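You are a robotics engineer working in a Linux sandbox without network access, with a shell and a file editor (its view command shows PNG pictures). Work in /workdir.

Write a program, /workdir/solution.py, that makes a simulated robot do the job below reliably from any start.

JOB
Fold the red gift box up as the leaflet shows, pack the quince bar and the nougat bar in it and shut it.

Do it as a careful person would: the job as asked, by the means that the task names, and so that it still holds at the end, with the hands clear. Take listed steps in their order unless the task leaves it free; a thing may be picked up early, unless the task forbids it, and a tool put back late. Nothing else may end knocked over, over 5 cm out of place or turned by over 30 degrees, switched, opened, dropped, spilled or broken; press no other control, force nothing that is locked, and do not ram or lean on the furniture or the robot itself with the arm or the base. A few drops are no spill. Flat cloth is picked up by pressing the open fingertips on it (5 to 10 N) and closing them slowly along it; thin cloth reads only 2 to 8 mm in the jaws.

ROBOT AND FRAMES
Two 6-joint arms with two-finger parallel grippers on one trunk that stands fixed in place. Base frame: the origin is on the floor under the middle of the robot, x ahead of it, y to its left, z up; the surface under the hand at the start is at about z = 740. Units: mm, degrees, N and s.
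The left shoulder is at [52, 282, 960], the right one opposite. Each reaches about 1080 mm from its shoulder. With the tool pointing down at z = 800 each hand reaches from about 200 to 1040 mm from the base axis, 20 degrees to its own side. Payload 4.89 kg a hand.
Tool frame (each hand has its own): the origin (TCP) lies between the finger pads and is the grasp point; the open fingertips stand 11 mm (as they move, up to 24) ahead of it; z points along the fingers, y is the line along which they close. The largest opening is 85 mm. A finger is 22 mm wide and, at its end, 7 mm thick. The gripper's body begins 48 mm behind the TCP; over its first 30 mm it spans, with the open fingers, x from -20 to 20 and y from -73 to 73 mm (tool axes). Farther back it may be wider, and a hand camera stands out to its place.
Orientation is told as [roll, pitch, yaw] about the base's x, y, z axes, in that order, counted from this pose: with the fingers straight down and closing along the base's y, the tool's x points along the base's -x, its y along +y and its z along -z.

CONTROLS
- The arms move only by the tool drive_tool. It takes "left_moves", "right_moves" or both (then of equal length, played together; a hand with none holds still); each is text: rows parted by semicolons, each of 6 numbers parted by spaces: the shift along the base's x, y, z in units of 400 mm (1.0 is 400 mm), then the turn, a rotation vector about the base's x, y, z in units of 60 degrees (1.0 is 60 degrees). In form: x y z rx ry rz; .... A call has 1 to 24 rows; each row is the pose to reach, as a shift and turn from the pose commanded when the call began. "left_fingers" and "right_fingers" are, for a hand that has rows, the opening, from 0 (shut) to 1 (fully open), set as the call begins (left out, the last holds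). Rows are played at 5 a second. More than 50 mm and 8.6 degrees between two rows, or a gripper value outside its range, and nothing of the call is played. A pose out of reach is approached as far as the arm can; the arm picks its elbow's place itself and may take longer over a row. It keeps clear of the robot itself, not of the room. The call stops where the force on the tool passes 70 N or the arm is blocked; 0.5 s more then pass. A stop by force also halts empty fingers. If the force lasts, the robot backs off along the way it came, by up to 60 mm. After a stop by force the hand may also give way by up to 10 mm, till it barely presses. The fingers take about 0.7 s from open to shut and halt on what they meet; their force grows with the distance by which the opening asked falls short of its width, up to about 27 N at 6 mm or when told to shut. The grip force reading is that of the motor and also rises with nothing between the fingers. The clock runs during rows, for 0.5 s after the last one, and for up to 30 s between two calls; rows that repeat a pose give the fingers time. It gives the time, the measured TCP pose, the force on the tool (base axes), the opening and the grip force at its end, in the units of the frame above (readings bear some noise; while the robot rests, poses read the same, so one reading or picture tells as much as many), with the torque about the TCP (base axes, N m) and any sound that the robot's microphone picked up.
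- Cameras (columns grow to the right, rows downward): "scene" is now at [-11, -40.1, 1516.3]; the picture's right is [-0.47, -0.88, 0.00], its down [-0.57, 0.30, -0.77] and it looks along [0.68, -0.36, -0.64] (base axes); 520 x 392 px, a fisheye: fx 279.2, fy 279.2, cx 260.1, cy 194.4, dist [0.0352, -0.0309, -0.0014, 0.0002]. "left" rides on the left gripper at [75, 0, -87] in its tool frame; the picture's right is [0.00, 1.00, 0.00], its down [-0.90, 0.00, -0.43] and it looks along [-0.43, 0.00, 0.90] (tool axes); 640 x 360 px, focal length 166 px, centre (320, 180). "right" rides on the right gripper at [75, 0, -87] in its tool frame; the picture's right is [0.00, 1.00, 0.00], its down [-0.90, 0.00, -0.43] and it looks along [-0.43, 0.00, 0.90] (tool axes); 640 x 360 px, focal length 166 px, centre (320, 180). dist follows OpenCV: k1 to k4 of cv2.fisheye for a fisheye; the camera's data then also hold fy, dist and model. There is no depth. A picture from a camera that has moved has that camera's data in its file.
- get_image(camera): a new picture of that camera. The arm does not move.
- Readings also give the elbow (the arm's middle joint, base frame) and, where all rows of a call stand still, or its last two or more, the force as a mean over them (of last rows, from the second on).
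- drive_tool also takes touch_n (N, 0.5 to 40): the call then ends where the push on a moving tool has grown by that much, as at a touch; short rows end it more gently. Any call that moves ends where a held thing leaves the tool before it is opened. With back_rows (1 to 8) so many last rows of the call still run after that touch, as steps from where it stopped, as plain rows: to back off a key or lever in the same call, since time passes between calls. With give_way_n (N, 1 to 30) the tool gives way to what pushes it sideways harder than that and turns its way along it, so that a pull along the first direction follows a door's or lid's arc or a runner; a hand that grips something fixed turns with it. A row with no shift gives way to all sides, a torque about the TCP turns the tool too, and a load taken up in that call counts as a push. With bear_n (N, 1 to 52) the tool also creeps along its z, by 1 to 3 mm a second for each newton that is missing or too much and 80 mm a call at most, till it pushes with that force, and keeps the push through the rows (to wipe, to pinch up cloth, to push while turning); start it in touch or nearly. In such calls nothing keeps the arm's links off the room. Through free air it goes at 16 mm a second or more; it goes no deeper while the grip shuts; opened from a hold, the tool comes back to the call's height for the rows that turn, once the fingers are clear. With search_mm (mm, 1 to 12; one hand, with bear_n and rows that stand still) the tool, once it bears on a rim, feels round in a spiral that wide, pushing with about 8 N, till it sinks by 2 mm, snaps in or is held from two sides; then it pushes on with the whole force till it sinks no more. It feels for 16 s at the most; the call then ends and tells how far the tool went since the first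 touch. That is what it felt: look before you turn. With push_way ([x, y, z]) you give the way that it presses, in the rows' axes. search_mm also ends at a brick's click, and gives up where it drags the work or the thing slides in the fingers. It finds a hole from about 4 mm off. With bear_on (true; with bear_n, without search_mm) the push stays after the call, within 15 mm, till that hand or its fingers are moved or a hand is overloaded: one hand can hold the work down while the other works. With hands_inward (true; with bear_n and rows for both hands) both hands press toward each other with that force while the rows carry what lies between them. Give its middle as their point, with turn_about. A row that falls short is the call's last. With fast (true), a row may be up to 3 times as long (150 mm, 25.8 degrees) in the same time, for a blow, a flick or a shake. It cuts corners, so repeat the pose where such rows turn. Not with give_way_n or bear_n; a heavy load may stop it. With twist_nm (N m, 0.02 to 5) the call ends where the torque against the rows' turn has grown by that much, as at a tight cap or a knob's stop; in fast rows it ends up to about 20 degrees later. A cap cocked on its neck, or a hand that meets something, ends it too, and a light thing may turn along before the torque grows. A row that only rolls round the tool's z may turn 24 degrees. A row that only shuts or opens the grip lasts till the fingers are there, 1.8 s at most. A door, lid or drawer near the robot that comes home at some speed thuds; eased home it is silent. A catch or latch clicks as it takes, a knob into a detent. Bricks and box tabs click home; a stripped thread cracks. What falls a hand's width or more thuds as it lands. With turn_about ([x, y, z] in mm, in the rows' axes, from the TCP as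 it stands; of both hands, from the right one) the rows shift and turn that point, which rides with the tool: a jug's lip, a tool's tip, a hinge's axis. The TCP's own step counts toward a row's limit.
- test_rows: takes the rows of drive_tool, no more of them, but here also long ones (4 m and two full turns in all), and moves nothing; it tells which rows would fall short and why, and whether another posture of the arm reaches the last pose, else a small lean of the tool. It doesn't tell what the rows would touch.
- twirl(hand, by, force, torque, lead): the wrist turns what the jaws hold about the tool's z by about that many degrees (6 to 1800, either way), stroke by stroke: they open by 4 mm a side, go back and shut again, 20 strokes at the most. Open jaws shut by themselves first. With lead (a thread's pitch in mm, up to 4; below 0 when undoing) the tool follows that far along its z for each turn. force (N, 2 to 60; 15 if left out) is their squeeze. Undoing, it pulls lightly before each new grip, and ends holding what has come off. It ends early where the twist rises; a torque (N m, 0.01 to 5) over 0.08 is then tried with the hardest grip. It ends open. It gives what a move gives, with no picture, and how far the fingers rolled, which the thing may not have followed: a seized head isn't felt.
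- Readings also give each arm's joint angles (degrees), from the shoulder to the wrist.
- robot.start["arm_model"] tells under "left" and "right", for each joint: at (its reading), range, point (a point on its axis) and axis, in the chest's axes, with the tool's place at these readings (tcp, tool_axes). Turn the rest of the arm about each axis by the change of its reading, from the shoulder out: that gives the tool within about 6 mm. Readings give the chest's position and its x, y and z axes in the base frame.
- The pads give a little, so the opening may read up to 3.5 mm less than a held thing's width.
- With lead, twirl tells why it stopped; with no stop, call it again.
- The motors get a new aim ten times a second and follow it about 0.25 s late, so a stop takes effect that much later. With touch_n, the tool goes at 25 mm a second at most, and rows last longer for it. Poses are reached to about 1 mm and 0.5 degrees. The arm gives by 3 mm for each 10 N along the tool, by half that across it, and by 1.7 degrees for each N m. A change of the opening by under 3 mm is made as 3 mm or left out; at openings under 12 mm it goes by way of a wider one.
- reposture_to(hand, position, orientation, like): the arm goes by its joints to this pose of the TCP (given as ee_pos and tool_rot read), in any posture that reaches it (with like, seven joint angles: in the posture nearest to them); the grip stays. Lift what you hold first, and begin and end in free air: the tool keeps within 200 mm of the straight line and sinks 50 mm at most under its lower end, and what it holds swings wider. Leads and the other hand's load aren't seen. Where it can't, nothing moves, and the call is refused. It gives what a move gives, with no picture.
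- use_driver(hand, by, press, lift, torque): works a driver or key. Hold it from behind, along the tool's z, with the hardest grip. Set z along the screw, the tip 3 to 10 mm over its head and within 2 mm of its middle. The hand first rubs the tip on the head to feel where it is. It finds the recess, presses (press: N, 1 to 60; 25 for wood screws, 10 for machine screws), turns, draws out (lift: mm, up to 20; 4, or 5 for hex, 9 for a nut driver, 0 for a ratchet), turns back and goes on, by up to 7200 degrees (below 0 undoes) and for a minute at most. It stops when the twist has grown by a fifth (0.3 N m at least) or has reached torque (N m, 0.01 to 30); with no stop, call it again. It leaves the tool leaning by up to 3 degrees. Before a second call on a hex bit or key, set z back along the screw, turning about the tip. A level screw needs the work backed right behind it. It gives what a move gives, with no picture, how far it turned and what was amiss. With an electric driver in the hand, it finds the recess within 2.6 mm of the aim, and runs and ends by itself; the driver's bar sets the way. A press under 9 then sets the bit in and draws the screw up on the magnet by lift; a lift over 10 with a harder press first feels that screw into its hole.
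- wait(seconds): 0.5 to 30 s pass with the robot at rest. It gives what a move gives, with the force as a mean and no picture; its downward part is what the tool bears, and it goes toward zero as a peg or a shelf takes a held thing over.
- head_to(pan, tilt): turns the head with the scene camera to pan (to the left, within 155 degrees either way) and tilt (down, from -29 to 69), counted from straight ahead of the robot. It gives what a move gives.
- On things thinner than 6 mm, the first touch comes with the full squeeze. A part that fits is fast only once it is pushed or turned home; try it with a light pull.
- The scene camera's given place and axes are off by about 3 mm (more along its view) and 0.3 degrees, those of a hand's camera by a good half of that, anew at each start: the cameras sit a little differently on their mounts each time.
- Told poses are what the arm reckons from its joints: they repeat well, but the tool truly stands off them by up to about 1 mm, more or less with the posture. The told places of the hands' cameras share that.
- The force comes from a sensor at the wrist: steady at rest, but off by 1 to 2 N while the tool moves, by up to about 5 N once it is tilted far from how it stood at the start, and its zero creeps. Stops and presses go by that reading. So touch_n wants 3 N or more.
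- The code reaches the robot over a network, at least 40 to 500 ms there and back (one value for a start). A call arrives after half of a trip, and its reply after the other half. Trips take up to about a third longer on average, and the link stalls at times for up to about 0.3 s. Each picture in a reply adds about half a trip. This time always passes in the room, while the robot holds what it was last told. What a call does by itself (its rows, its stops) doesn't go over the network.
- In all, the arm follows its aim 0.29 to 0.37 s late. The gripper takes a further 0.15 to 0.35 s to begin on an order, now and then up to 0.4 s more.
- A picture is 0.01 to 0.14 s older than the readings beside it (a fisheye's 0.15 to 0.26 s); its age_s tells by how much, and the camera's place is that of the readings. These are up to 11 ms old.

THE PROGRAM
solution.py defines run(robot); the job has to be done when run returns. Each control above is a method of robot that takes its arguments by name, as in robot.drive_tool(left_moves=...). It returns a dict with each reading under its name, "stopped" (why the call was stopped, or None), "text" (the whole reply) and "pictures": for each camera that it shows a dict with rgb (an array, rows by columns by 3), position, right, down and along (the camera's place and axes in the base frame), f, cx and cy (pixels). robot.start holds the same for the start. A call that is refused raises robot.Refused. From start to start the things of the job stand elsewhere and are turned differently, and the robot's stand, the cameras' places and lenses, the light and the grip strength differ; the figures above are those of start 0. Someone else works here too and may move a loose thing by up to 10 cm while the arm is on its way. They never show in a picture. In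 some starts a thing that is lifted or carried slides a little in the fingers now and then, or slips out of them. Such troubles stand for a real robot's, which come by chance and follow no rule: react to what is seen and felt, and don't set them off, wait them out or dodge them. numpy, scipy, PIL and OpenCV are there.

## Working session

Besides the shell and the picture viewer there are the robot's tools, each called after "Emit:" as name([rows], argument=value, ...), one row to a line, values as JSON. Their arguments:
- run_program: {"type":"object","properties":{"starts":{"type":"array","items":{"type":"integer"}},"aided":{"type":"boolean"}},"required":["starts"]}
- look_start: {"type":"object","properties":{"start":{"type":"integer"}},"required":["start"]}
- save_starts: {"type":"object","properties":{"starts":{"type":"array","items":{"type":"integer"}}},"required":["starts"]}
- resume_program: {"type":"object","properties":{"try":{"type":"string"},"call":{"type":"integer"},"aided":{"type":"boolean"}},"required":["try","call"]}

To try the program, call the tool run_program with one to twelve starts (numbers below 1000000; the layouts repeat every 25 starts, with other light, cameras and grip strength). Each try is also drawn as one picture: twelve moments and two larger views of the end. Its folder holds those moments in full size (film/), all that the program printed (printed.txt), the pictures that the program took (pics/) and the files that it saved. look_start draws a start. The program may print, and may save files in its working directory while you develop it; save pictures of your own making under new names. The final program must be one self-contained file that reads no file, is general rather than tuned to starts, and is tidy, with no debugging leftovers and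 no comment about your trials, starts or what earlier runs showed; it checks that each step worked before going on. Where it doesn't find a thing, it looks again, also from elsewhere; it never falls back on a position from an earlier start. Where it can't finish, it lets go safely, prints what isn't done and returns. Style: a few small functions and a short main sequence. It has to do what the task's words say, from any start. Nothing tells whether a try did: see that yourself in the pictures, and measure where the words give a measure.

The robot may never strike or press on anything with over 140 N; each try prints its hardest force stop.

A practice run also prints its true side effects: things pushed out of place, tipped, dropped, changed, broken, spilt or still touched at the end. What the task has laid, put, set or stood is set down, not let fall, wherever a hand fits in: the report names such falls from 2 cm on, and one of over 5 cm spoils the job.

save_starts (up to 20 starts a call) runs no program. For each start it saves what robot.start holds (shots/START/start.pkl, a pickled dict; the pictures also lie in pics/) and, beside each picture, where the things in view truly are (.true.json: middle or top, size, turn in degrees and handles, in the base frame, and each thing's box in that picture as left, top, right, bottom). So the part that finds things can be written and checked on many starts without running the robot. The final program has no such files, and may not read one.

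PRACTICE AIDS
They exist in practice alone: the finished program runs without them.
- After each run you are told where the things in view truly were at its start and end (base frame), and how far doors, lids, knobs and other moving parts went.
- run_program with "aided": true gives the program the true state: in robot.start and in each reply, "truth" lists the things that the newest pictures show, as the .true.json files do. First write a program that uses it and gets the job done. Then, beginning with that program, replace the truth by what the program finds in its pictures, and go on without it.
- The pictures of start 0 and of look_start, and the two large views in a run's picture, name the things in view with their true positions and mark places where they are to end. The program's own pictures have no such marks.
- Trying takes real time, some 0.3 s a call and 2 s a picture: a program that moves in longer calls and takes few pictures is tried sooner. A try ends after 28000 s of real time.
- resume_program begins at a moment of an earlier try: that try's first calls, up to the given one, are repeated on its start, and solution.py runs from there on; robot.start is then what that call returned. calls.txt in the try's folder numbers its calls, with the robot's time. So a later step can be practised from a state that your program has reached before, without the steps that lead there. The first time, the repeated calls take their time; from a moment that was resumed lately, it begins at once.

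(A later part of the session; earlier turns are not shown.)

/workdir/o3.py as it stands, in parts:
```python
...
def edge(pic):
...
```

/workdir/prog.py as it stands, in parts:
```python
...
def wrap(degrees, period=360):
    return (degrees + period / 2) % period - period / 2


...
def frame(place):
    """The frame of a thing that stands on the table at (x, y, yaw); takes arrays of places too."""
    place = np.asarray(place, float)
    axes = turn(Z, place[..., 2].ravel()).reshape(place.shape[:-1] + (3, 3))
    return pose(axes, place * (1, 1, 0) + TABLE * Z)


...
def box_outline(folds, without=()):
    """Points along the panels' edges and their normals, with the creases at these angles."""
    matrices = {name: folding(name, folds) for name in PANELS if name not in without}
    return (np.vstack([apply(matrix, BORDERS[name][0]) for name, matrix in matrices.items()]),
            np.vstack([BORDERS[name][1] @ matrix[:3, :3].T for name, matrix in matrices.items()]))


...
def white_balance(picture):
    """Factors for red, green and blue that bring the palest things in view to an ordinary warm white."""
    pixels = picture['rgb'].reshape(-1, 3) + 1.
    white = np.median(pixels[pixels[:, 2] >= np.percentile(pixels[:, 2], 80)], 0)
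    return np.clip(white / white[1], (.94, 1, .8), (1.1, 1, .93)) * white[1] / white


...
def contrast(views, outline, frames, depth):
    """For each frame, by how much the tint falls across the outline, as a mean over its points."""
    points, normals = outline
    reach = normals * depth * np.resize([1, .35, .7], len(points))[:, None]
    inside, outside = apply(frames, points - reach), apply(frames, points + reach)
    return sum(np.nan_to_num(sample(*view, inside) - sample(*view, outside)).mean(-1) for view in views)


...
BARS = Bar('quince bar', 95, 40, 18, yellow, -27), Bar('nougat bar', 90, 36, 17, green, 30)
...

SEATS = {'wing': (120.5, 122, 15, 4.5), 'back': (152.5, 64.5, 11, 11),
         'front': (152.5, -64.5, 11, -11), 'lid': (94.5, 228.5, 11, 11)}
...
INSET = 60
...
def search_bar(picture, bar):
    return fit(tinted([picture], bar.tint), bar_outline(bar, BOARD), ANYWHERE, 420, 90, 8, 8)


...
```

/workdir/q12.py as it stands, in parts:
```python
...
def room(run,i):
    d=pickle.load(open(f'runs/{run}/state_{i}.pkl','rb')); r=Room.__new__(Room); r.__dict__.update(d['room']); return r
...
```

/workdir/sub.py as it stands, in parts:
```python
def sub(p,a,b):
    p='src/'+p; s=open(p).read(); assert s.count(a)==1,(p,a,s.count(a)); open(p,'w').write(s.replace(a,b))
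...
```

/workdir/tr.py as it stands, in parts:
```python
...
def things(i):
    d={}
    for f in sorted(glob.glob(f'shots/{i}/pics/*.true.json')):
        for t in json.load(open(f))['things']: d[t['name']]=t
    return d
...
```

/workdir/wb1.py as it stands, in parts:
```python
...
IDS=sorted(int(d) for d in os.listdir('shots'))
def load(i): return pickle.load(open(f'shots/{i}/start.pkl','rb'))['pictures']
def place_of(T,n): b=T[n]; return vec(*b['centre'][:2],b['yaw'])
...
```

```bash
cd /workdir; cat src/g_steps.py; cat dev.py; cat build.sh
```

```text
# ---------------------------------------------------------------- the job

SEEN, SEEN_IN_BOX, SEEN_NEAR, SEEN_EDGE = .06, .09, .15, .2
ANYWHERE = vec(680, 0, 0)
SLACK = vec(2.5, 2.5, 2)


class Job:
    """The hands, and what is known of the work: where the box is and how its creases stand."""

    def __init__(self, robot):
        self.arms = Arms(robot)
        self.folds, self.bars = {}, {}
        self.place = self.room = self.holder = self.pictures = self.views = None

    def play(self, moves):
        self.arms.play(moves, frame(self.place))

    def overview(self):
        """Pictures of the table with the hands out of the way, the head turned further each time."""
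        self.arms.go({s: [pose(lean(0, 0, -X), (400, -s * 520, TABLE + 290))] for s in HANDS})
        for pan in 0, -30, 30:
            self.arms.robot.head_to(pan=pan, tilt=48)
            yield from self.arms.pictures('scene')

    def watch(self):
        free = [s for s in HANDS if s != self.holder]
        self.play([Move({s: [watch(s)] for s in free}, {s: 85 for s in free}, pause=.2)])

    def look(self):
        self.pictures = self.arms.pictures('left', 'right')
        self.views = tinted(self.pictures, red)

    def locate(self, *unsure):
        """Finds the box anew, and tells by how much it stood off its known place."""
        self.look()
        before, outline = self.place, box_outline(self.folds)
        rough, score = fit(self.views, outline, before, 120, 30, 10, 3)
        if score > SEEN:
            firm = box_outline(self.folds, moving_with([*unsure, 'lid'] if self.folds else []))
            self.place = fit(self.views, firm, rough, 5, 2, 2)[0]
        else:
            rough, score = fit(tinted(self.arms.pictures('scene'), red), outline, before, 250, 60, 14, 3)
            check(score > SEEN / 2, 'the box is not to be seen')
            self.place = rough
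        return apart(self.place, before)

    def find(self, *unsure):
        """Looks from the waiting places until the box stays where it is known to be."""
        for _ in range(4):
            self.watch()
            if self.locate(*unsure) < 25:
                return
        raise Trouble('the box keeps moving')

    def judge(self, options):
        """Takes over those of these crease angles that fit the last look best."""
        box = frame(self.place)
        self.folds.update(max(options, key=lambda folds: contrast(self.views, box_outline({**self.folds, **folds}), box, 4)))

    def measure(self, name, most=130):
        """Looks at the box, and tells the angle at which a crease stands."""
        if self.holder:
            self.watch()
            self.look()
        else:
            self.find(name)
        self.judge({name: angle} for angle in range(-10, most + 1, 2))
        return self.folds[name]

    def card_share(self, side, spots):
        """At what share of these spots a hand's camera sees card."""
        view, = tinted(self.arms.pictures(HANDS[side]), red)
        return np.mean(sample(*view, apply(frame(self.place), spots)) > .4)

    def check_folded(self, side, flap):
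        """Checks that nothing shows where the flap would be if it were not folded."""
        edge = BORDERS[flap][0]
        spots = apply(folding(flap, {**self.folds, flap: 0}), .4 * edge + .6 * edge.mean(0))
        check(self.card_share(side, spots) < .8, 'a flap still stands out')

    def grip(self, side):
        """Where a hand holds the box: further along the wall once its own wing stands in the way."""
        return on_wall(side, -14) if ('wing', side) in self.folds else on_wall(side)

    def take(self, side):
        if self.holder != side:
            self.release()
            self.find()
            self.holder = side
            self.play(take_wall(side, self.grip(side)))

    def hold(self, side, moves):
        """Takes the box by its front wall, draws it to where there is room for the moves, and takes it afresh."""
        self.take(side)
        grip = self.grip(side)
        holding = list(take_wall(side, grip))
        moves = [*holding, home(-side), *moves, *leave_wall(side, grip), *take_wall(-side, self.grip(-side))]
        bench = plan_bench(self.room, self.place, holding, moves)
        if apart(bench, self.place) > 0:
            frames = frame(way(self.place, bench)[1:])
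            self.play([Move({-side: [aside(-side)]})])
            self.arms.go({side: list(frames @ grip), -side: list(frames @ aside(-side))}, step=20)
            self.place = bench
            self.release()
            self.take(side)
            check(apart(self.place, bench) < 40, 'the box did not follow the hand')

    def release(self):
        if self.holder:
            holder, self.holder = self.holder, None
            self.play(leave_wall(holder, self.grip(holder)))

    def back_off(self):
        """Opens the hands and draws them out of whatever they are in."""
        self.holder = None
        moves = [Move({}, {s: np.clip(self.arms.width(s) + 6, 45, 85) for s in HANDS}, pause=.6)]
        for side in HANDS:
            out = drawn_back(self.arms.aim[side], 70)
            moves.append(Move({side: [out, shifted(out, max(0, TABLE + 200 - out[2, 3]) * Z)]}, step=20, pause=.4))
        for move in moves:
            with suppress(Trouble, self.arms.robot.Refused):
                self.arms.play([move])
        self.arms.take_bearings()


def search_bar(picture, bar):
    return fit(tinted([picture], bar.tint), bar_outline(bar, BOARD), ANYWHERE, 420, 90, 8, 8)


def survey(job):
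    """Finds the blank, the bars, the table's edge and everything that is in the way."""
    for picture in job.overview():
        job.place, score = fit(tinted([picture], red), box_outline({}), ANYWHERE, 350, 180, 18, 3)
        edge, edge_score = find_edge(picture, job.place)
        places, scores = zip(*(search_bar(picture, bar) for bar in BARS))
        if min(score, *scores) > SEEN and edge_score > SEEN_EDGE:
            job.bars, job.room = dict(zip(BARS, places)), Room(picture, job.place, edge, places)
            return
    raise Trouble('the blank, the bars or the edge of the table are not to be seen')


def watch_blank(job):
    """Looks at the blank, however it is turned, from the robot's side, and at the table's edge with it."""
    for _ in range(4):
        middle = (frame(job.place) @ (0, 40, 0, 1))[:2]
        job.arms.play([Move({s: [watch(s)] for s in HANDS}, {s: 85 for s in HANDS}, pause=.2)], frame((*middle, -100)))
        if job.locate() < 40:
            break
    sightings = [refind_edge(picture, job.place, job.room.edge) for picture in job.pictures]
    job.room.edge = np.mean([edge for edge, score in sightings if score > SEEN_EDGE / 2] or [job.room.edge], 0)


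def slide(job, stop, cage):
    """Stands a shut finger of each hand in a corner of the blank's outline, and carries the blank along."""
    def seats(place, height, out):
        return {s: [frame(place) @ seat_pose(cage[s], height, out)] for s in HANDS}

    job.arms.go(seats(job.place, 60, 1), {s: 0 for s in HANDS}, pause=.2)
    if job.locate() > 15:
        return
    job.arms.go(seats(job.place, 7, 1), step=25)
    job.arms.go(seats(job.place, -3.5, 1), step=4)
    job.arms.go(seats(job.place, -3.5, 0), step=6)
    stroke = way(job.place, stop)[-1] - job.place
    beyond = stop + (.7 * stroke if apart(job.place, stop) < 30 else np.clip(stroke, -SLACK, SLACK))
    frames = frame(way(job.place, beyond)[1:])
    job.arms.go({s: list(frames @ seat_pose(cage[s], -3.5)) for s in HANDS}, step=5, pause=.2, touch=15)
    job.place = stop
    job.arms.go({s: seats(beyond, -3.5, .3)[s] + seats(stop, 70, .6)[s] for s in HANDS})


def slide_to_edge(job):
    """Brings the blank to the table's edge; returns that edge in the box frame."""
    watch_blank(job)
    station = plan_station(job.room, job.place)
    stops = scatter_stops(job.room, job.place, station)
    for _ in range(9):
        edge = frame(job.room.edge)
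        station = station * (1, 1, 0) + job.room.edge[2] * Z + edge[:3, 1] * (INSET - (station - edge[:3, 3]) @ edge[:3, 1])
        along, across, _ = (job.place - station) @ edge[:3, :3]
        if abs(along) < 12 and abs(across) < 4.5 and abs(wrap(job.place[2] - station[2])) < 2.5:
            return np.linalg.inv(frame(job.place)) @ edge
        slide(job, *plan_stroke(job.room, job.place, station, stops))
        watch_blank(job)
    raise Trouble('the blank does not follow the fingers')


def start_back_wall(job):
    if job.folds and job.measure('back') > 35:
        return
    edge = slide_to_edge(job)
    job.folds['back'] = 50
    job.play(raise_back(job.place[2], edge))
    check(job.measure('back') > 35, 'the back wall does not come up')


def crease_wall(job, name, ends, enough):
    """Bends a wall over, further each time, till it stays at an angle that is enough."""
    for end in ends:
        now = job.measure(name) if name in job.folds else 0
        if now >= enough:
            return
        job.folds[name] = 88
        job.play(crease_back(job.place[2], now, end) if name == 'back' else crease_front(now, end))
    check(job.measure(name) >= enough - 8, f'the {name} wall does not stay up')


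def fold_ears(job, side):
    ears = ('back ear', side), ('front ear', side)
    moves = [*fold_ear(side, 1, 152), *fold_ear(side, -1, 145), view_ears(side)]
    job.hold(-side, moves)
    job.folds.update(dict.fromkeys([*ears, 'front'], 90))
    job.play(moves)
    for ear in ears:
        job.check_folded(side, ear)
    job.measure('back')


def straighten_back(job, side, enough):
    for _ in range(3):
        if job.measure('back') >= enough:
            return
        job.hold(-side, right_back(side))
        job.play(right_back(side))


def fold_side(job, side):
    """Folds a side wall over the ears; it is locked once both of its tabs have clicked."""
    outer, inner = ('outer', side), ('inner', side)
    straighten_back(job, side, 85 if ('inner', -side) in job.folds else 87)
    job.hold(-side, [*raise_side(side), *tuck_side(side), *squeeze_side(side)])
    if inner in job.folds:
        job.judge({outer: a, inner: b} for a, b in product(range(0, 91, 6), range(0, 181, 15)))
    bent = job.folds.get(inner, 0)
    job.folds.update({outer: 90, inner: 180})
    job.play(above_side(side) if bent > 150 else [*(catch_side if bent > 45 else raise_side)(side), *tuck_side(side)])
    job.play(squeeze_side(side))
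    gripped = job.arms.width(side) > 3
    if job.arms.clicks < 2 and gripped:
        job.play(ease_side(side))
    job.play(above_side(side))
    for depth in 10, 15, 20:
        if job.arms.clicks < 2 and gripped:
            job.play(press_side(side, depth))
    check(job.arms.clicks >= 2, 'the tabs of a side wall did not click home')
    job.arms.clicks = 0


def see_bar(job, bar, guess, floor, span):
    views = tinted(job.arms.pictures('right'), bar.tint, .25)
    place, score = fit(views, bar_outline(bar, floor), guess, span, min(span, 90), 3 if span < 30 else 7, 8)
    return place if score > (SEEN_IN_BOX if floor == CARD else SEEN_NEAR) else None


def slot_of(job, bar):
    """The place in the box where the bar is to lie."""
    return vec(*(frame(job.place) @ (bar.slot, 2, 0, 1))[:2], job.place[2] + 90)


def off_slot(job, bar, place):
    """How far a place is from the bar's slot: along it, across it and in turn."""
    slot = slot_of(job, bar)
    return wrap((place - slot) @ frame(slot)[:3, :3], vec(1e6, 1e6, 180))


def is_packed(job, bar):
    return np.all(np.abs(off_slot(job, bar, job.bars[bar])) < (10, 8, 8))


def hover(job, bar):
    """Brings the right hand over the bar, and returns the height of what the bar lies on."""
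    for _ in range(5):
        place = job.bars[bar]
        options = place + np.outer((0, 180), Z)
        hovers = frame(options) @ over_bar(bar, 100)
        if np.linalg.norm((place - job.place)[:2]) < 80:
            floor, merit = CARD, cos(options[:, 2] - slot_of(job, bar)[2])
        else:
            floor = BOARD if job.room.distance('low', place[None])[0] < 0 else 0
            rolls = posture(RIGHT, hovers)[0][:, 5] - posture(RIGHT, job.arms.aim[RIGHT])[0][5]
            merit = np.minimum(job.room.leeway({RIGHT: hovers}), 20) - .05 * np.abs(rolls)
        guess = options[merit.argmax()]
        job.arms.go({RIGHT: [hovers[merit.argmax()]]}, {RIGHT: 85}, pause=.2)
        seen = see_bar(job, bar, guess, floor, 140)
        if seen is None:
            job.play([Move({RIGHT: [gate(130)]})])
            job.bars[bar] = max((search_bar(picture, bar) for picture in job.overview()), key=lambda found: found[1])[0]
            raise Trouble(f'the {bar.name} is not where it was')
        job.bars[bar] = vec(*seen[:2], guess[2] + wrap(seen[2] - guess[2], 180))
        if apart(job.bars[bar], guess) < 12:
            return floor
    raise Trouble(f'the {bar.name} keeps moving')


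def carry(job, bar, floor):
    """Takes the bar to the box and sets it down; it is looked for next where it left the hand."""
    def check_grip():
        if job.arms.width(RIGHT) < bar.width - 5.5:
            job.bars[bar] = vec(*job.arms.let_go[RIGHT][:2, 3], job.bars[bar][2])
            raise Trouble(f'the {bar.name} is not in the hand')

    job.arms.let_go = job.arms.aim
    job.arms.play(take_bar(bar, floor), frame(job.bars[bar]))
    check_grip()
    job.play(bring_bar(bar))
    check_grip()
    job.play(put_bar(bar))


def make_room(job, moves):
    """Stands the box where there is room for moves in which no hand holds it."""
    job.hold(LEFT, [*leave_wall(LEFT, job.grip(LEFT)), *moves])
    job.release()


def pack(job, bar):
    job.find()
    job.play([Move({LEFT: [aside(LEFT)]}), Move({RIGHT: [gate(130)]})])
    floor = hover(job, bar)
    if is_packed(job, bar):
        return
    try:
        carry(job, bar, floor)
    except Trouble:
        if bar.width - 5.5 < job.arms.width(RIGHT) < bar.width + 3:
            job.arms.go({RIGHT: [shifted(job.arms.aim[RIGHT], 50 * Z), frame(job.place) @ gate(130)]})
            job.arms.play(set_bar_down(bar, floor), frame(job.bars[bar]))
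        raise
    seen = see_bar(job, bar, slot_of(job, bar), CARD, 24)
    job.bars[bar] = slot_of(job, bar) if seen is None else seen
    job.locate()
    check(seen is not None and is_packed(job, bar), f'the {bar.name} does not lie in its place in the box')


def fold_tuck_flap(job):
    job.hold(RIGHT, [*fold_tuck(LEFT), *fold_wing(LEFT)])
    job.folds['tuck'] = 60
    job.play([*fold_tuck(LEFT), home(LEFT)])
    job.check_folded(LEFT, 'tuck')


def fold_lid_wing(job, side):
    job.hold(-side, fold_wing(side))
    job.folds['wing', side] = 92
    job.play(fold_wing(side))
    job.check_folded(side, ('wing', side))


def close_lid(job):
    job.find()
    job.folds.update({'lid': 90, 'tuck': 90})
    job.play(shut_lid())
    job.find()
    for side in HANDS:
        over_far_rim = grid([-side * 80], both_ways(45, 5), [75])
        check(job.card_share(side, over_far_rim) < .15, 'the lid does not stay shut')


STEPS = [('find the things', survey),
         ('raise the back wall', start_back_wall),
         ('crease the back wall', crease_wall, 'back', (152, 160), 86),
         ('crease the front wall', crease_wall, 'front', (143, 152), 78),
         *((f'fold the {HANDS[side]} ears in', fold_ears, side) for side in (RIGHT, LEFT)),
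         *((f'lock the {HANDS[side]} side wall', fold_side, side) for side in (LEFT, RIGHT)),
         ('place the box for packing', make_room,
          [Move({LEFT: [aside(LEFT)]}), *put_bar(BARS[0]), *put_bar(BARS[1]), home(RIGHT)]),
         *((f'pack the {bar.name}', pack, bar) for bar in BARS),
         ('fold the tuck flap', fold_tuck_flap),
         *((f'fold the {HANDS[side]} wing', fold_lid_wing, side) for side in (LEFT, RIGHT)),
         ('place the box for shutting', make_room, [*shut_lid()]),
         ('shut the lid', close_lid)]


def carry_out(job, name, step, *arguments):
    """Does a step, afresh after any trouble; tells whether it got done."""
    for _ in range(5):
        try:
            step(job, *arguments)
            return True
        except (Trouble, job.arms.robot.Refused) as trouble:
            print(f'Trying to {name}: {trouble}.')
            job.back_off()
    return False


def run(robot):
    job = Job(robot)
    for index, step in enumerate(STEPS):
        if not carry_out(job, *step):
            print('Not done:', ', '.join(name for name, *_ in STEPS[index:]))
            return
    print('The box is folded, packed and shut.')

# ======================= dev hooks =======================
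import pickle, time as _time
np.set_printoptions(precision=1,suppress=True,linewidth=250)
TRUTH={}; LOG=open('log.txt','w'); STATE={}
def log(*a): print(*a,file=LOG,flush=True)
def _pictures(self,*cams):
    out=[]
    for c in cams:
        r=self.robot.get_image(camera=c); out.append({**r['pictures'][c],'rgb':r['pictures'][c]['rgb']*self.gains[c]})
        if c!='right' or len(cams)==1: TRUTH.clear()
        TRUTH.update({t['name'].replace('red gift box ',''):t for t in r.get('truth',[])})
    return out
Arms.pictures=_pictures
def true_place():
    b=TRUTH.get('red gift box')
    if not b: return None
    yaw=b['yaw']
    for a,c in(('left inner wall','right inner wall'),):
        if a in TRUTH and c in TRUTH and abs(TRUTH.get('left outer wall',{}).get('now',9))<3 and abs(TRUTH.get('right outer wall',{}).get('now',9))<3:
            d=np.subtract(TRUTH[c]['centre'],TRUTH[a]['centre']); yaw=yaw+wrap(np.degrees(np.arctan2(d[1],d[0]))-yaw,180)
    return vec(*b['centre'][:2],yaw)
def angles(): return ' '.join('%s=%.0f'%(''.join(w[0] for w in n.split()),t['now']) for n,t in sorted(TRUTH.items()) if abs(t.get('now',0))>2.5)
_look=Job.look
def look(self):
    _look(self)
    if TRUTH and self.folds: TRUTH.update({t['name'].replace('red gift box ',''):t for t in self.arms.robot.get_image(camera='scene').get('truth',[])})
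    STATE.setdefault('looks',[]).append((self.arms.reading['time'],dict(self.folds),self.place,{k:{a:b for a,b in v.items() if a in('now','centre','yaw')} for k,v in TRUTH.items()},[{k:v for k,v in p.items() if k!='rgb'} for p in self.pictures],self.holder))
    pickle.dump(STATE['looks'],open('looks.pkl','wb'))
Job.look=look
def report(self,what):
    t=true_place(); sc=contrast(self.views,box_outline(self.folds),frame(self.place),4)
    e=None if t is None else (self.place-t)@frame(t)[:3,:3]
    if e is not None: e[2]=wrap(e[2])
    a=angles(); same=a==STATE.get('a'); STATE['a']=a
    log('  t%d'%self.arms.reading['time'],what,'q%.2f'%sc,'err',e,'' if same else a)
_locate=Job.locate
def locate(self,*u):
    m=_locate(self,*u); report(self,'at %s moved %.0f'%(self.place.round(),m)); return m
Job.locate=locate
_judge=Job.judge
def judge(self,o):
    o=list(o); _judge(self,o); log('    measure',*[(k,self.folds[k]) for k in o[0]])
    if self.holder: report(self,'held')
Job.judge=judge
_fs=Job.card_share
def card_share(self,*a):
    v=_fs(self,*a); log('    measure share',round(v,2)); return v
Job.card_share=card_share
_send=Arms.send
def send(self,rows,grip):
    try: return _send(self,rows,grip)
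    finally:
        extra=[l for l in self.reading['text'].split('\n') if l and 'as much as was asked' not in l and 'so far' not in l and not l.startswith(('left_','right_','time','chest','head','left joints','right joints'))]
        if extra: log('   >>',self.reading['time'],' | '.join(extra)[:230])
Arms.send=send
def traced(name,after=None):
    f=globals()[name]
    def g(*a,**k):
        r=f(*a,**k); log('  ',name,*(after(a,r) if after else [r])); return r
    globals()[name]=g
traced('plan_station'); traced('plan_bench',lambda a,r:[r,'%.0f'%a[0].leeway_for(a[3],r[None])[0]])
traced('plan_stroke',lambda a,r:[r[0].round(),*[v[0] for v in r[1].values()]]); 
traced('see_bar',lambda a,r:[a[1].name,r,[(t['centre'],t['yaw'],t.get('tilt')) for n,t in TRUTH.items() if n==a[1].name],'w',a[0].arms.width(1)])
LAST=None
_co=carry_out
def carry_out(job,name,step,*a):
    idx=[x[0] for x in STEPS].index(name)
    def logged(job,*a):
        log('#%d'%idx,name,'call',NCALL[0])
        try: step(job,*a)
        except Exception as t: log('TROUBLE',repr(t),'call',NCALL[0]); raise
    ok=_co(job,name,logged,*a)
    if job.room: pickle.dump({k:v for k,v in job.__dict__.items() if k in('folds','place','holder')}|{'room':job.room.__dict__,'bars':[job.bars[b] for b in BARS],'t':job.arms.reading['time']},open('state_%d.pkl'%idx,'wb'))
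    return ok and idx!=LAST
NCALL=[0]
class Counting:
    def __init__(s,r): s.r=r; s.start=r.start; s.Refused=r.Refused
    def __getattr__(s,n):
        def f(**k): NCALL[0]+=1; return getattr(s.r,n)(**k)
        return f
_run=run
def run(robot): _run(Counting(robot))
VERBOSE=False
_send2=Arms.send
def send2(self,rows,grip):
    try: return _send2(self,rows,grip)
    finally:
        if VERBOSE:
            r=self.reading; TRUTH.update({t['name'].replace('red gift box ',''):t for t in r.get('truth',[])}); a=angles().split(); old=STATE.get('v',[]); STATE['v']=a
            log('   . t%.0f'%r['time'],'L',np.round(r['left_ft_force']),r['left_gripper_width'],'R',np.round(r['right_ft_force']),r['right_gripper_width'],' '.join(x for x in a if x not in old))
Arms.send=send2
def resumed(robot,folder,step,**over):
    d=pickle.load(open(f'/workdir/runs/{folder}/state_{step}.pkl','rb')); job=Job(robot)
    job.room=Room.__new__(Room); job.room.__dict__.update(d['room']); job.bars=dict(zip(BARS,d['bars']))
    job.folds,job.place,job.holder=d['folds'],d['place'],d['holder']; job.__dict__.update(over); return job
def run_from(folder,step,**over):
    def run(robot):
        job=resumed(Counting(robot),folder,step,**over)
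        for st in STEPS[step+1:]:
            if not carry_out(job,*st): break
    return run
def filmed(job,moves,*cams):
    for m in moves:
        job.play([m]); job.arms.pictures(*cams); t=true_place()
        log('   F',None if t is None else ((t-job.place)@frame(job.place)[:3,:3]),angles_new())
def angles_new():
    a=angles().split(); old=STATE.get('v2',[]); STATE['v2']=a; return ' '.join(x for x in a if x not in old)
_play=Job.play
def play(self,moves):
    if getattr(moves,'__name__','')!='raise_back' or not TRUTH: return _play(self,moves)
    for i,m in enumerate(moves):
        _play(self,[m])
        if i==3:
            self.arms.pictures('right'); inv=np.linalg.inv(frame(self.place))
            if 'red gift box' in TRUTH and 'back wall' in TRUTH:
                a,b=[(inv@(*TRUTH[n]['centre'],1))[:3] for n in('red gift box','back wall')]; t=np.degrees(np.arctan2(*(b-a)[[2,1]]))
                log('   rocked %.0f edge true %.1f est %.1f'%(t,a[1]-(a[2]-.7)/np.tan(np.radians(t))+.6,(inv@frame(self.room.edge))[1,3]),angles())
Job.play=play
#!/bin/bash
# build.sh [extra dev code]; "final" gives the clean program
cd /workdir; cat src/[a-g]_*.py > prog.py
if [ "$1" = final ]; then cp prog.py solution.py; else cat prog.py dev.py > solution.py; echo "$1" >> solution.py; fi
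python3 -m pyflakes prog.py 2>/dev/null; python3 -c "import ast;ast.parse(open('/workdir/solution.py').read())"; wc -l prog.py
```

```bash
cd /workdir; for s in 108 110 114 117; do echo == $s; grep -n -i "touch\|TROUBLE" runs/054_start$s/log.txt | cut -c1-330 | head -8; done; ls runs | tail -20
```

```text
== 108
7:TROUBLE Trouble("stopped in row 5 (left hand): the force on the tool changed by as much as was asked; the commanded pose now lies on the row's line, as far along as the tool got") call 13
13:TROUBLE Trouble("stopped in row 4 (left hand): the force on the tool changed by as much as was asked; the commanded pose now lies on the row's line, as far along as the tool got") call 26
19:TROUBLE Trouble("stopped in row 5 (left hand): the force on the tool changed by as much as was asked; the commanded pose now lies on the row's line, as far along as the tool got") call 39
25:TROUBLE Trouble("stopped in row 5 (left hand): the force on the tool changed by as much as was asked; the commanded pose now lies on the row's line, as far along as the tool got") call 52
31:TROUBLE Trouble("stopped in row 5 (left hand): the force on the tool changed by as much as was asked; the commanded pose now lies on the row's line, as far along as the tool got") call 65
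== 110
10:TROUBLE Trouble("stopped in row 5 (right hand): the force on the tool changed by as much as was asked; the commanded pose now lies on the row's line, as far along as the tool got") call 25
16:TROUBLE Trouble("stopped in row 7 (right hand): the force on the tool changed by as much as was asked; the commanded pose now lies on the row's line, as far along as the tool got") call 38
22:TROUBLE Trouble("stopped in row 4 (right hand): the force on the tool changed by as much as was asked; the commanded pose now lies on the row's line, as far along as the tool got") call 51
28:TROUBLE Trouble("stopped in row 5 (right hand): the force on the tool changed by as much as was asked; the commanded pose now lies on the row's line, as far along as the tool got") call 64
34:TROUBLE Trouble("stopped in row 6 (right hand): the force on the tool changed by as much as was asked; the commanded pose now lies on the row's line, as far along as the tool got") call 77
== 114
13:TROUBLE Trouble("stopped in row 10 (right hand): the force on the tool changed by as much as was asked; the commanded pose now lies on the row's line, as far along as the tool got") call 38
19:TROUBLE Trouble("stopped in row 10 (right hand): the force on the tool changed by as much as was asked; the commanded pose now lies on the row's line, as far along as the tool got") call 51
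25:TROUBLE Trouble("stopped in row 3 (right hand): the force on the tool changed by as much as was asked; the commanded pose now lies on the row's line, as far along as the tool got") call 64
31:TROUBLE Trouble("stopped in row 6 (right hand): the force on the tool changed by as much as was asked; the commanded pose now lies on the row's line, as far along as the tool got") call 77
37:TROUBLE Trouble("stopped in row 4 (right hand): the force on the tool changed by as much as was asked; the commanded pose now lies on the row's line, as far along as the tool got") call 90
== 117
7:TROUBLE Trouble("stopped in row 18 (right hand): the force on the tool changed by as much as was asked; the commanded pose now lies on the row's line, as far along as the tool got") call 13
14:TROUBLE Trouble("stopped in row 20 (right hand): the force on the tool changed by as much as was asked; the commanded pose now lies on the row's line, as far along as the tool got") call 29
046_start80
047_start80
048_start86
049_start86
050_start86
051_start86
052_start86
053_start86
054_start104
054_start105
054_start108
054_start109
054_start110
054_start111
054_start114
054_start117
054_start120
054_start122
058_start108
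058_start110
```

```bash
cd /workdir; sed -i 's/step=5, pause=.2, touch=15)/step=5, pause=.2, touch=35)/' src/g_steps.py; ./build.sh; awk 'length>120{print FILENAME": "FNR": "length": "$0}' src/*.py; cat sub.py; cat mk.sh; cat wb1.py | head -30
```

```text
1333 prog.py
src/e_moves.py: 157: 126: EAR_PATHS = {1: np.array([(-45, 48, 1.1, 0), (0, 44, 1.1, -.1), (45, 40, .9, -.35), (90, 36, .5, -.42), (145, 36, .2, -.45)]),
src/g_steps.py: 60: 125:         self.folds.update(max(options, key=lambda folds: contrast(self.views, box_outline({**self.folds, **folds}), box, 4)))
src/g_steps.py: 181: 124:         station = station * (1, 1, 0) + job.room.edge[2] * Z + edge[:3, 1] * (INSET - (station - edge[:3, 3]) @ edge[:3, 1])
def sub(p,a,b):
    p='src/'+p; s=open(p).read(); assert s.count(a)==1,(p,a,s.count(a)); open(p,'w').write(s.replace(a,b))
def between(p,a,b,new):
    p='src/'+p; s=open(p).read(); i=s.index(a); j=s.index(b,i) if b else len(s); open(p,'w').write(s[:i]+new+s[j:])
#!/bin/bash
cd /workdir; python3 mock2.py $(seq 0 2 24) > m1.out 2>&1 & python3 mock2.py $(seq 1 2 23) > m2.out 2>&1; wait
cat m1.out m2.out | grep -v "The box is\|calls" | cut -c1-150 | awk '/^[0-9]+$/{printf "\n%s:",$0; next}{gsub(/ +/," "); gsub(/carry_out>/,""); gsub(/call /,""); gsub(/ \/ /,"/"); printf "%s;",$0}' | grep -v ':$' | cut -c1-500
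from prog import *
import pickle,os
from tr import things
np.set_printoptions(precision=2,suppress=True,linewidth=200)
IDS=sorted(int(d) for d in os.listdir('shots'))
def load(i): return pickle.load(open(f'shots/{i}/start.pkl','rb'))['pictures']
def place_of(T,n): b=T[n]; return vec(*b['centre'][:2],b['yaw'])
def colour(p,P):
    c=np.stack([sample(p,p['rgb'][...,k].astype(float),P) for k in range(3)],-1); c=c[~np.isnan(c[:,0])]; c=c[c.max(1)>50]
    return np.median(c,0) if len(c)>10 else np.full(3,np.nan)
if __name__=='__main__':
    rows=[]
    for i in IDS:
        P=load(i); T=things(i); b=place_of(T,'red gift box'); pts,n=box_outline({})
        inner=apply(frame(b),grid(both_ways(70,10),np.arange(-100,260,10),[2])); o=box_outline({},[k for k in PANELS if k not in('tuck',('inner',1),('inner',-1),'front',('wing',1),('wing',-1))])
        outer=apply(frame(b),np.vstack([grid([-235,235],both_ways(60,10),[0]),grid([-165,165],np.arange(100,260,10),[0]),grid(both_ways(90,10),[-130,295],[0])]))
        for c in P: rows.append((i,c,colour(P[c],outer),colour(P[c],inner)))
    for c in 'scene','left','right':
        R=[r for r in rows if r[1]==c and not np.isnan(r[2][0]+r[3][0])]; t=np.array([r[2] for r in R]); k=np.array([r[3] for r in R]); q=[0,5,25,50,75,95,100]
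        print(c,len(R)); print(' table r/g',np.percentile(t[:,0]/t[:,1],q),'b/g',np.percentile(t[:,2]/t[:,1],q),'g',np.percentile(t[:,1],q).round())
        print(' card g/r',np.percentile(k[:,1]/k[:,0],q),'b/r',np.percentile(k[:,2]/k[:,0],q),'r',np.percentile(k[:,0],q).round())
        kk=k/t; print(' balanced g/r',np.percentile(kk[:,1]/kk[:,0],q),'b/r',np.percentile(kk[:,2]/kk[:,0],q))
        print(' extremes',[(R[j][0],t[j].round()) for j in np.argsort(t[:,0]/t[:,1])[[0,1,2,-2,-1]]])
    t=np.array([r[2] for r in rows if r[1]=='scene']); order=np.argsort(t[:,0]/t[:,2]); pick=[IDS[j] for j in order[[0,1,2,-3,-2,-1]]]; print(pick)
    cv2.imwrite('v/a.png',np.hstack([np.vstack([cv2.resize(load(i)[c]['rgb'][...,::-1],(240,180 if c=='scene' else 135),interpolation=cv2.INTER_AREA) for c in('scene','left','right')]) for i in pick]))
```

```bash
cd /workdir; cp -r src src_w9; cat > ed1.py <<'EOF'
from sub import *
sub('e_moves.py',"""EAR_PATHS = {1: np.array([(-45, 48, 1.1, 0), (0, 44, 1.1, -.1), (45, 40, .9, -.35), (90, 36, .5, -.42), (145, 36, .2, -.45)]),
""","""# For the ears of the back and the front wall: the ear's angle, and the finger's radius and lean in x and y there.
EAR_PATHS = {1: np.array([(-45, 48, 1.1, 0), (0, 44, 1.1, -.1), (45, 40, .9, -.35), (90, 36, .5, -.42),
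                          (145, 36, .2, -.45)]),
""")
sub('g_steps.py',"""        box = frame(self.place)
        self.folds.update(max(options, key=lambda folds: contrast(self.views, box_outline({**self.folds, **folds}), box, 4)))
""","""        def merit(folds):
            return contrast(self.views, box_outline({**self.folds, **folds}), frame(self.place), 4)

        self.folds.update(max(options, key=merit))
""")
sub('g_steps.py',"""        station = station * (1, 1, 0) + job.room.edge[2] * Z + edge[:3, 1] * (INSET - (station - edge[:3, 3]) @ edge[:3, 1])
""","""        inward = edge[:3, 1]
        station = station * (1, 1, 0) + job.room.edge[2] * Z + inward * (INSET - (station - edge[:3, 3]) @ inward)
""")
sub('e_moves.py',"""SEATS = {'wing'""","""# Inner corners of the blank's outline: where a finger stands in each, and the way out of it.
SEATS = {'wing'""")
EOF
python3 ed1.py; for f in src/[b-g]_*.py; do head -c 200 $f | head -3 | cat -A | cut -c1-60; done; ./build.sh; awk 'length>120' prog.py; python3 -m pycodestyle --max-line-length=120 prog.py 2>&1 | head; cat > sv1.py <<'EOF'
from wb1 import *
import sys
rows=[]
for i in IDS[int(sys.argv[1])::2]:
    P=load(i); T=things(i); p=P['scene']; p={**p,'rgb':p['rgb']*white_balance(p)}
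    out=[i]
    for bar in BARS:
        if bar.name not in T: out.append(None); continue
        pl,sc=search_bar(p,bar); t=place_of(T,bar.name); out.append((round(float(np.linalg.norm((pl-t)[:2]))),round(float(abs(wrap(pl[2]-t[2],180)))),round(float(sc),3)))
    print(*out,flush=True)
EOF
(timeout 550 python3 sv1.py 0 > sv0.out 2>&1 &  timeout 550 python3 sv1.py 1 > sv1.out 2>&1; wait); cat sv0.out sv1.out | sort -n | paste - - - | cut -c1-200
```

```text
$
# ----------------------------------------------------------
$
$
# ----------------------------------------------------------
$
$
# ----------------------------------------------------------
$
$
# ----------------------------------------------------------
$
$
# ----------------------------------------------------------
$
$
# ----------------------------------------------------------
$
1339 prog.py
python3.13: No module named pycodestyle
0 (14, 1, 0.196) (16, 2, 0.192)	1 (5, 0, 0.201) (5, 0, 0.195)	2 (3, 1, 0.192) (5, 0, 0.197)
3 (5, 0, 0.216) (5, 1, 0.239)	4 (9, 3, 0.151) (7, 1, 0.206)	5 (13, 1, 0.123) (15, 0, 0.115)
6 (4, 0, 0.152) (2, 2, 0.192)	7 (6, 5, 0.126) (3, 2, 0.143)	8 (2, 2, 0.152) (3, 1, 0.176)
9 (3, 0, 0.198) (5, 3, 0.239)	10 (7, 1, 0.142) (7, 1, 0.16)	11 (10, 2, 0.186) (9, 0, 0.194)
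12 (2, 1, 0.18) (2, 1, 0.166)	13 (4, 3, 0.209) (6, 0, 0.217)	14 (5, 1, 0.148) (10, 2, 0.169)
15 (4, 2, 0.198) (3, 1, 0.229)	16 (6, 0, 0.199) (6, 2, 0.184)	17 (6, 1, 0.189) (7, 1, 0.208)
18 (7, 2, 0.17) (4, 0, 0.148)	19 (6, 1, 0.171) (6, 1, 0.199)	20 (6, 1, 0.192) (7, 2, 0.249)
21 (5, 1, 0.154) (4, 0, 0.145)	22 (4, 1, 0.145) (5, 1, 0.212)	23 (7, 1, 0.157) (3, 0, 0.141)
24 (1, 0, 0.148) (3, 2, 0.158)	105 (8, 2, 0.09) (10, 0, 0.147)	1001 (9, 1, 0.161) (13, 0, 0.21)
1002 (6, 0, 0.16) (6, 0, 0.179)	1003 (1, 0, 0.21) (1, 1, 0.224)	1004 (3, 2, 0.173) (2, 1, 0.204)
1005 (1, 1, 0.117) (3, 0, 0.123)	1006 (5, 2, 0.15) (4, 1, 0.178)	1007 (4, 2, 0.145) (2, 0, 0.158)
1008 (8, 2, 0.194) (7, 1, 0.238)	1009 (5, 1, 0.143) (3, 0, 0.208)	1010 (8, 0, 0.157) (4, 0, 0.192)
1011 (4, 1, 0.171) (5, 1, 0.165)	1012 (3, 2, 0.216) (5, 0, 0.178)	1013 (3, 2, 0.201) (3, 0, 0.205)
1014 (2, 0, 0.149) (2, 2, 0.119)	1015 (5, 1, 0.193) (6, 0, 0.204)	1016 (8, 2, 0.212) (8, 1, 0.205)
1017 (4, 0, 0.202) (4, 0, 0.196)	1018 (1, 2, 0.175) (3, 1, 0.177)	1019 (3, 0, 0.179) (4, 2, 0.235)
1020 (3, 1, 0.167) (3, 2, 0.219)	1021 (2, 1, 0.17) (2, 1, 0.185)	1022 (2, 1, 0.231) (1, 0, 0.241)
1023 (5, 2, 0.171) (6, 2, 0.218)	1024 (7, 0, 0.134) (11, 1, 0.134)	1025 (5, 1, 0.196) (5, 0, 0.217)
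1026 (5, 2, 0.163) (5, 0, 0.191)	1027 (4, 2, 0.194) (2, 1, 0.198)	1028 (2, 1, 0.155) (2, 2, 0.227)
1029 (3, 3, 0.152) (4, 1, 0.172)	1030 (2, 2, 0.134) (3, 1, 0.128)	1031 (2, 1, 0.146) (5, 1, 0.174)
1032 (10, 1, 0.123) (8, 0, 0.183)	1033 (6, 1, 0.163) (7, 1, 0.192)	1034 (6, 5, 0.132) (6, 0, 0.19)
1035 (3, 1, 0.175) (7, 0, 0.211)	1036 (13, 1, 0.148) (11, 0, 0.187)	1037 (5, 1, 0.159) (7, 0, 0.186)
1038 (9, 1, 0.15) (8, 1, 0.186)	1039 (8, 0, 0.155) (7, 1, 0.157)	1040 (9, 0, 0.165) (8, 1, 0.224)
1041 (1, 0, 0.198) (1, 2, 0.198)	1042 (0, 0, 0.203) (2, 0, 0.22)	1043 (5, 2, 0.148) (2, 1, 0.147)
1044 (5, 0, 0.182) (4, 1, 0.242)	1045 (4, 1, 0.172) (3, 1, 0.206)	1046 (8, 1, 0.132) (6, 2, 0.169)
1047 (5, 0, 0.207) (5, 1, 0.193)	1048 (3, 2, 0.18) (4, 1, 0.166)	1049 (1, 0, 0.15) (5, 1, 0.145)
1050 (2, 2, 0.183) (3, 0, 0.18)	1051 (6, 1, 0.157) (4, 2, 0.219)	1052 (2, 1, 0.162) (2, 0, 0.177)
1053 (7, 0, 0.19) (6, 0, 0.201)	1054 (4, 1, 0.145) (6, 0, 0.227)	1055 (6, 1, 0.105) (7, 1, 0.101)
1056 (6, 1, 0.163) (9, 0, 0.214)	1057 (8, 0, 0.102) (9, 3, 0.136)	1058 (1, 1, 0.188) (3, 1, 0.19)
1059 (3, 0, 0.176) (5, 0, 0.21)		
```

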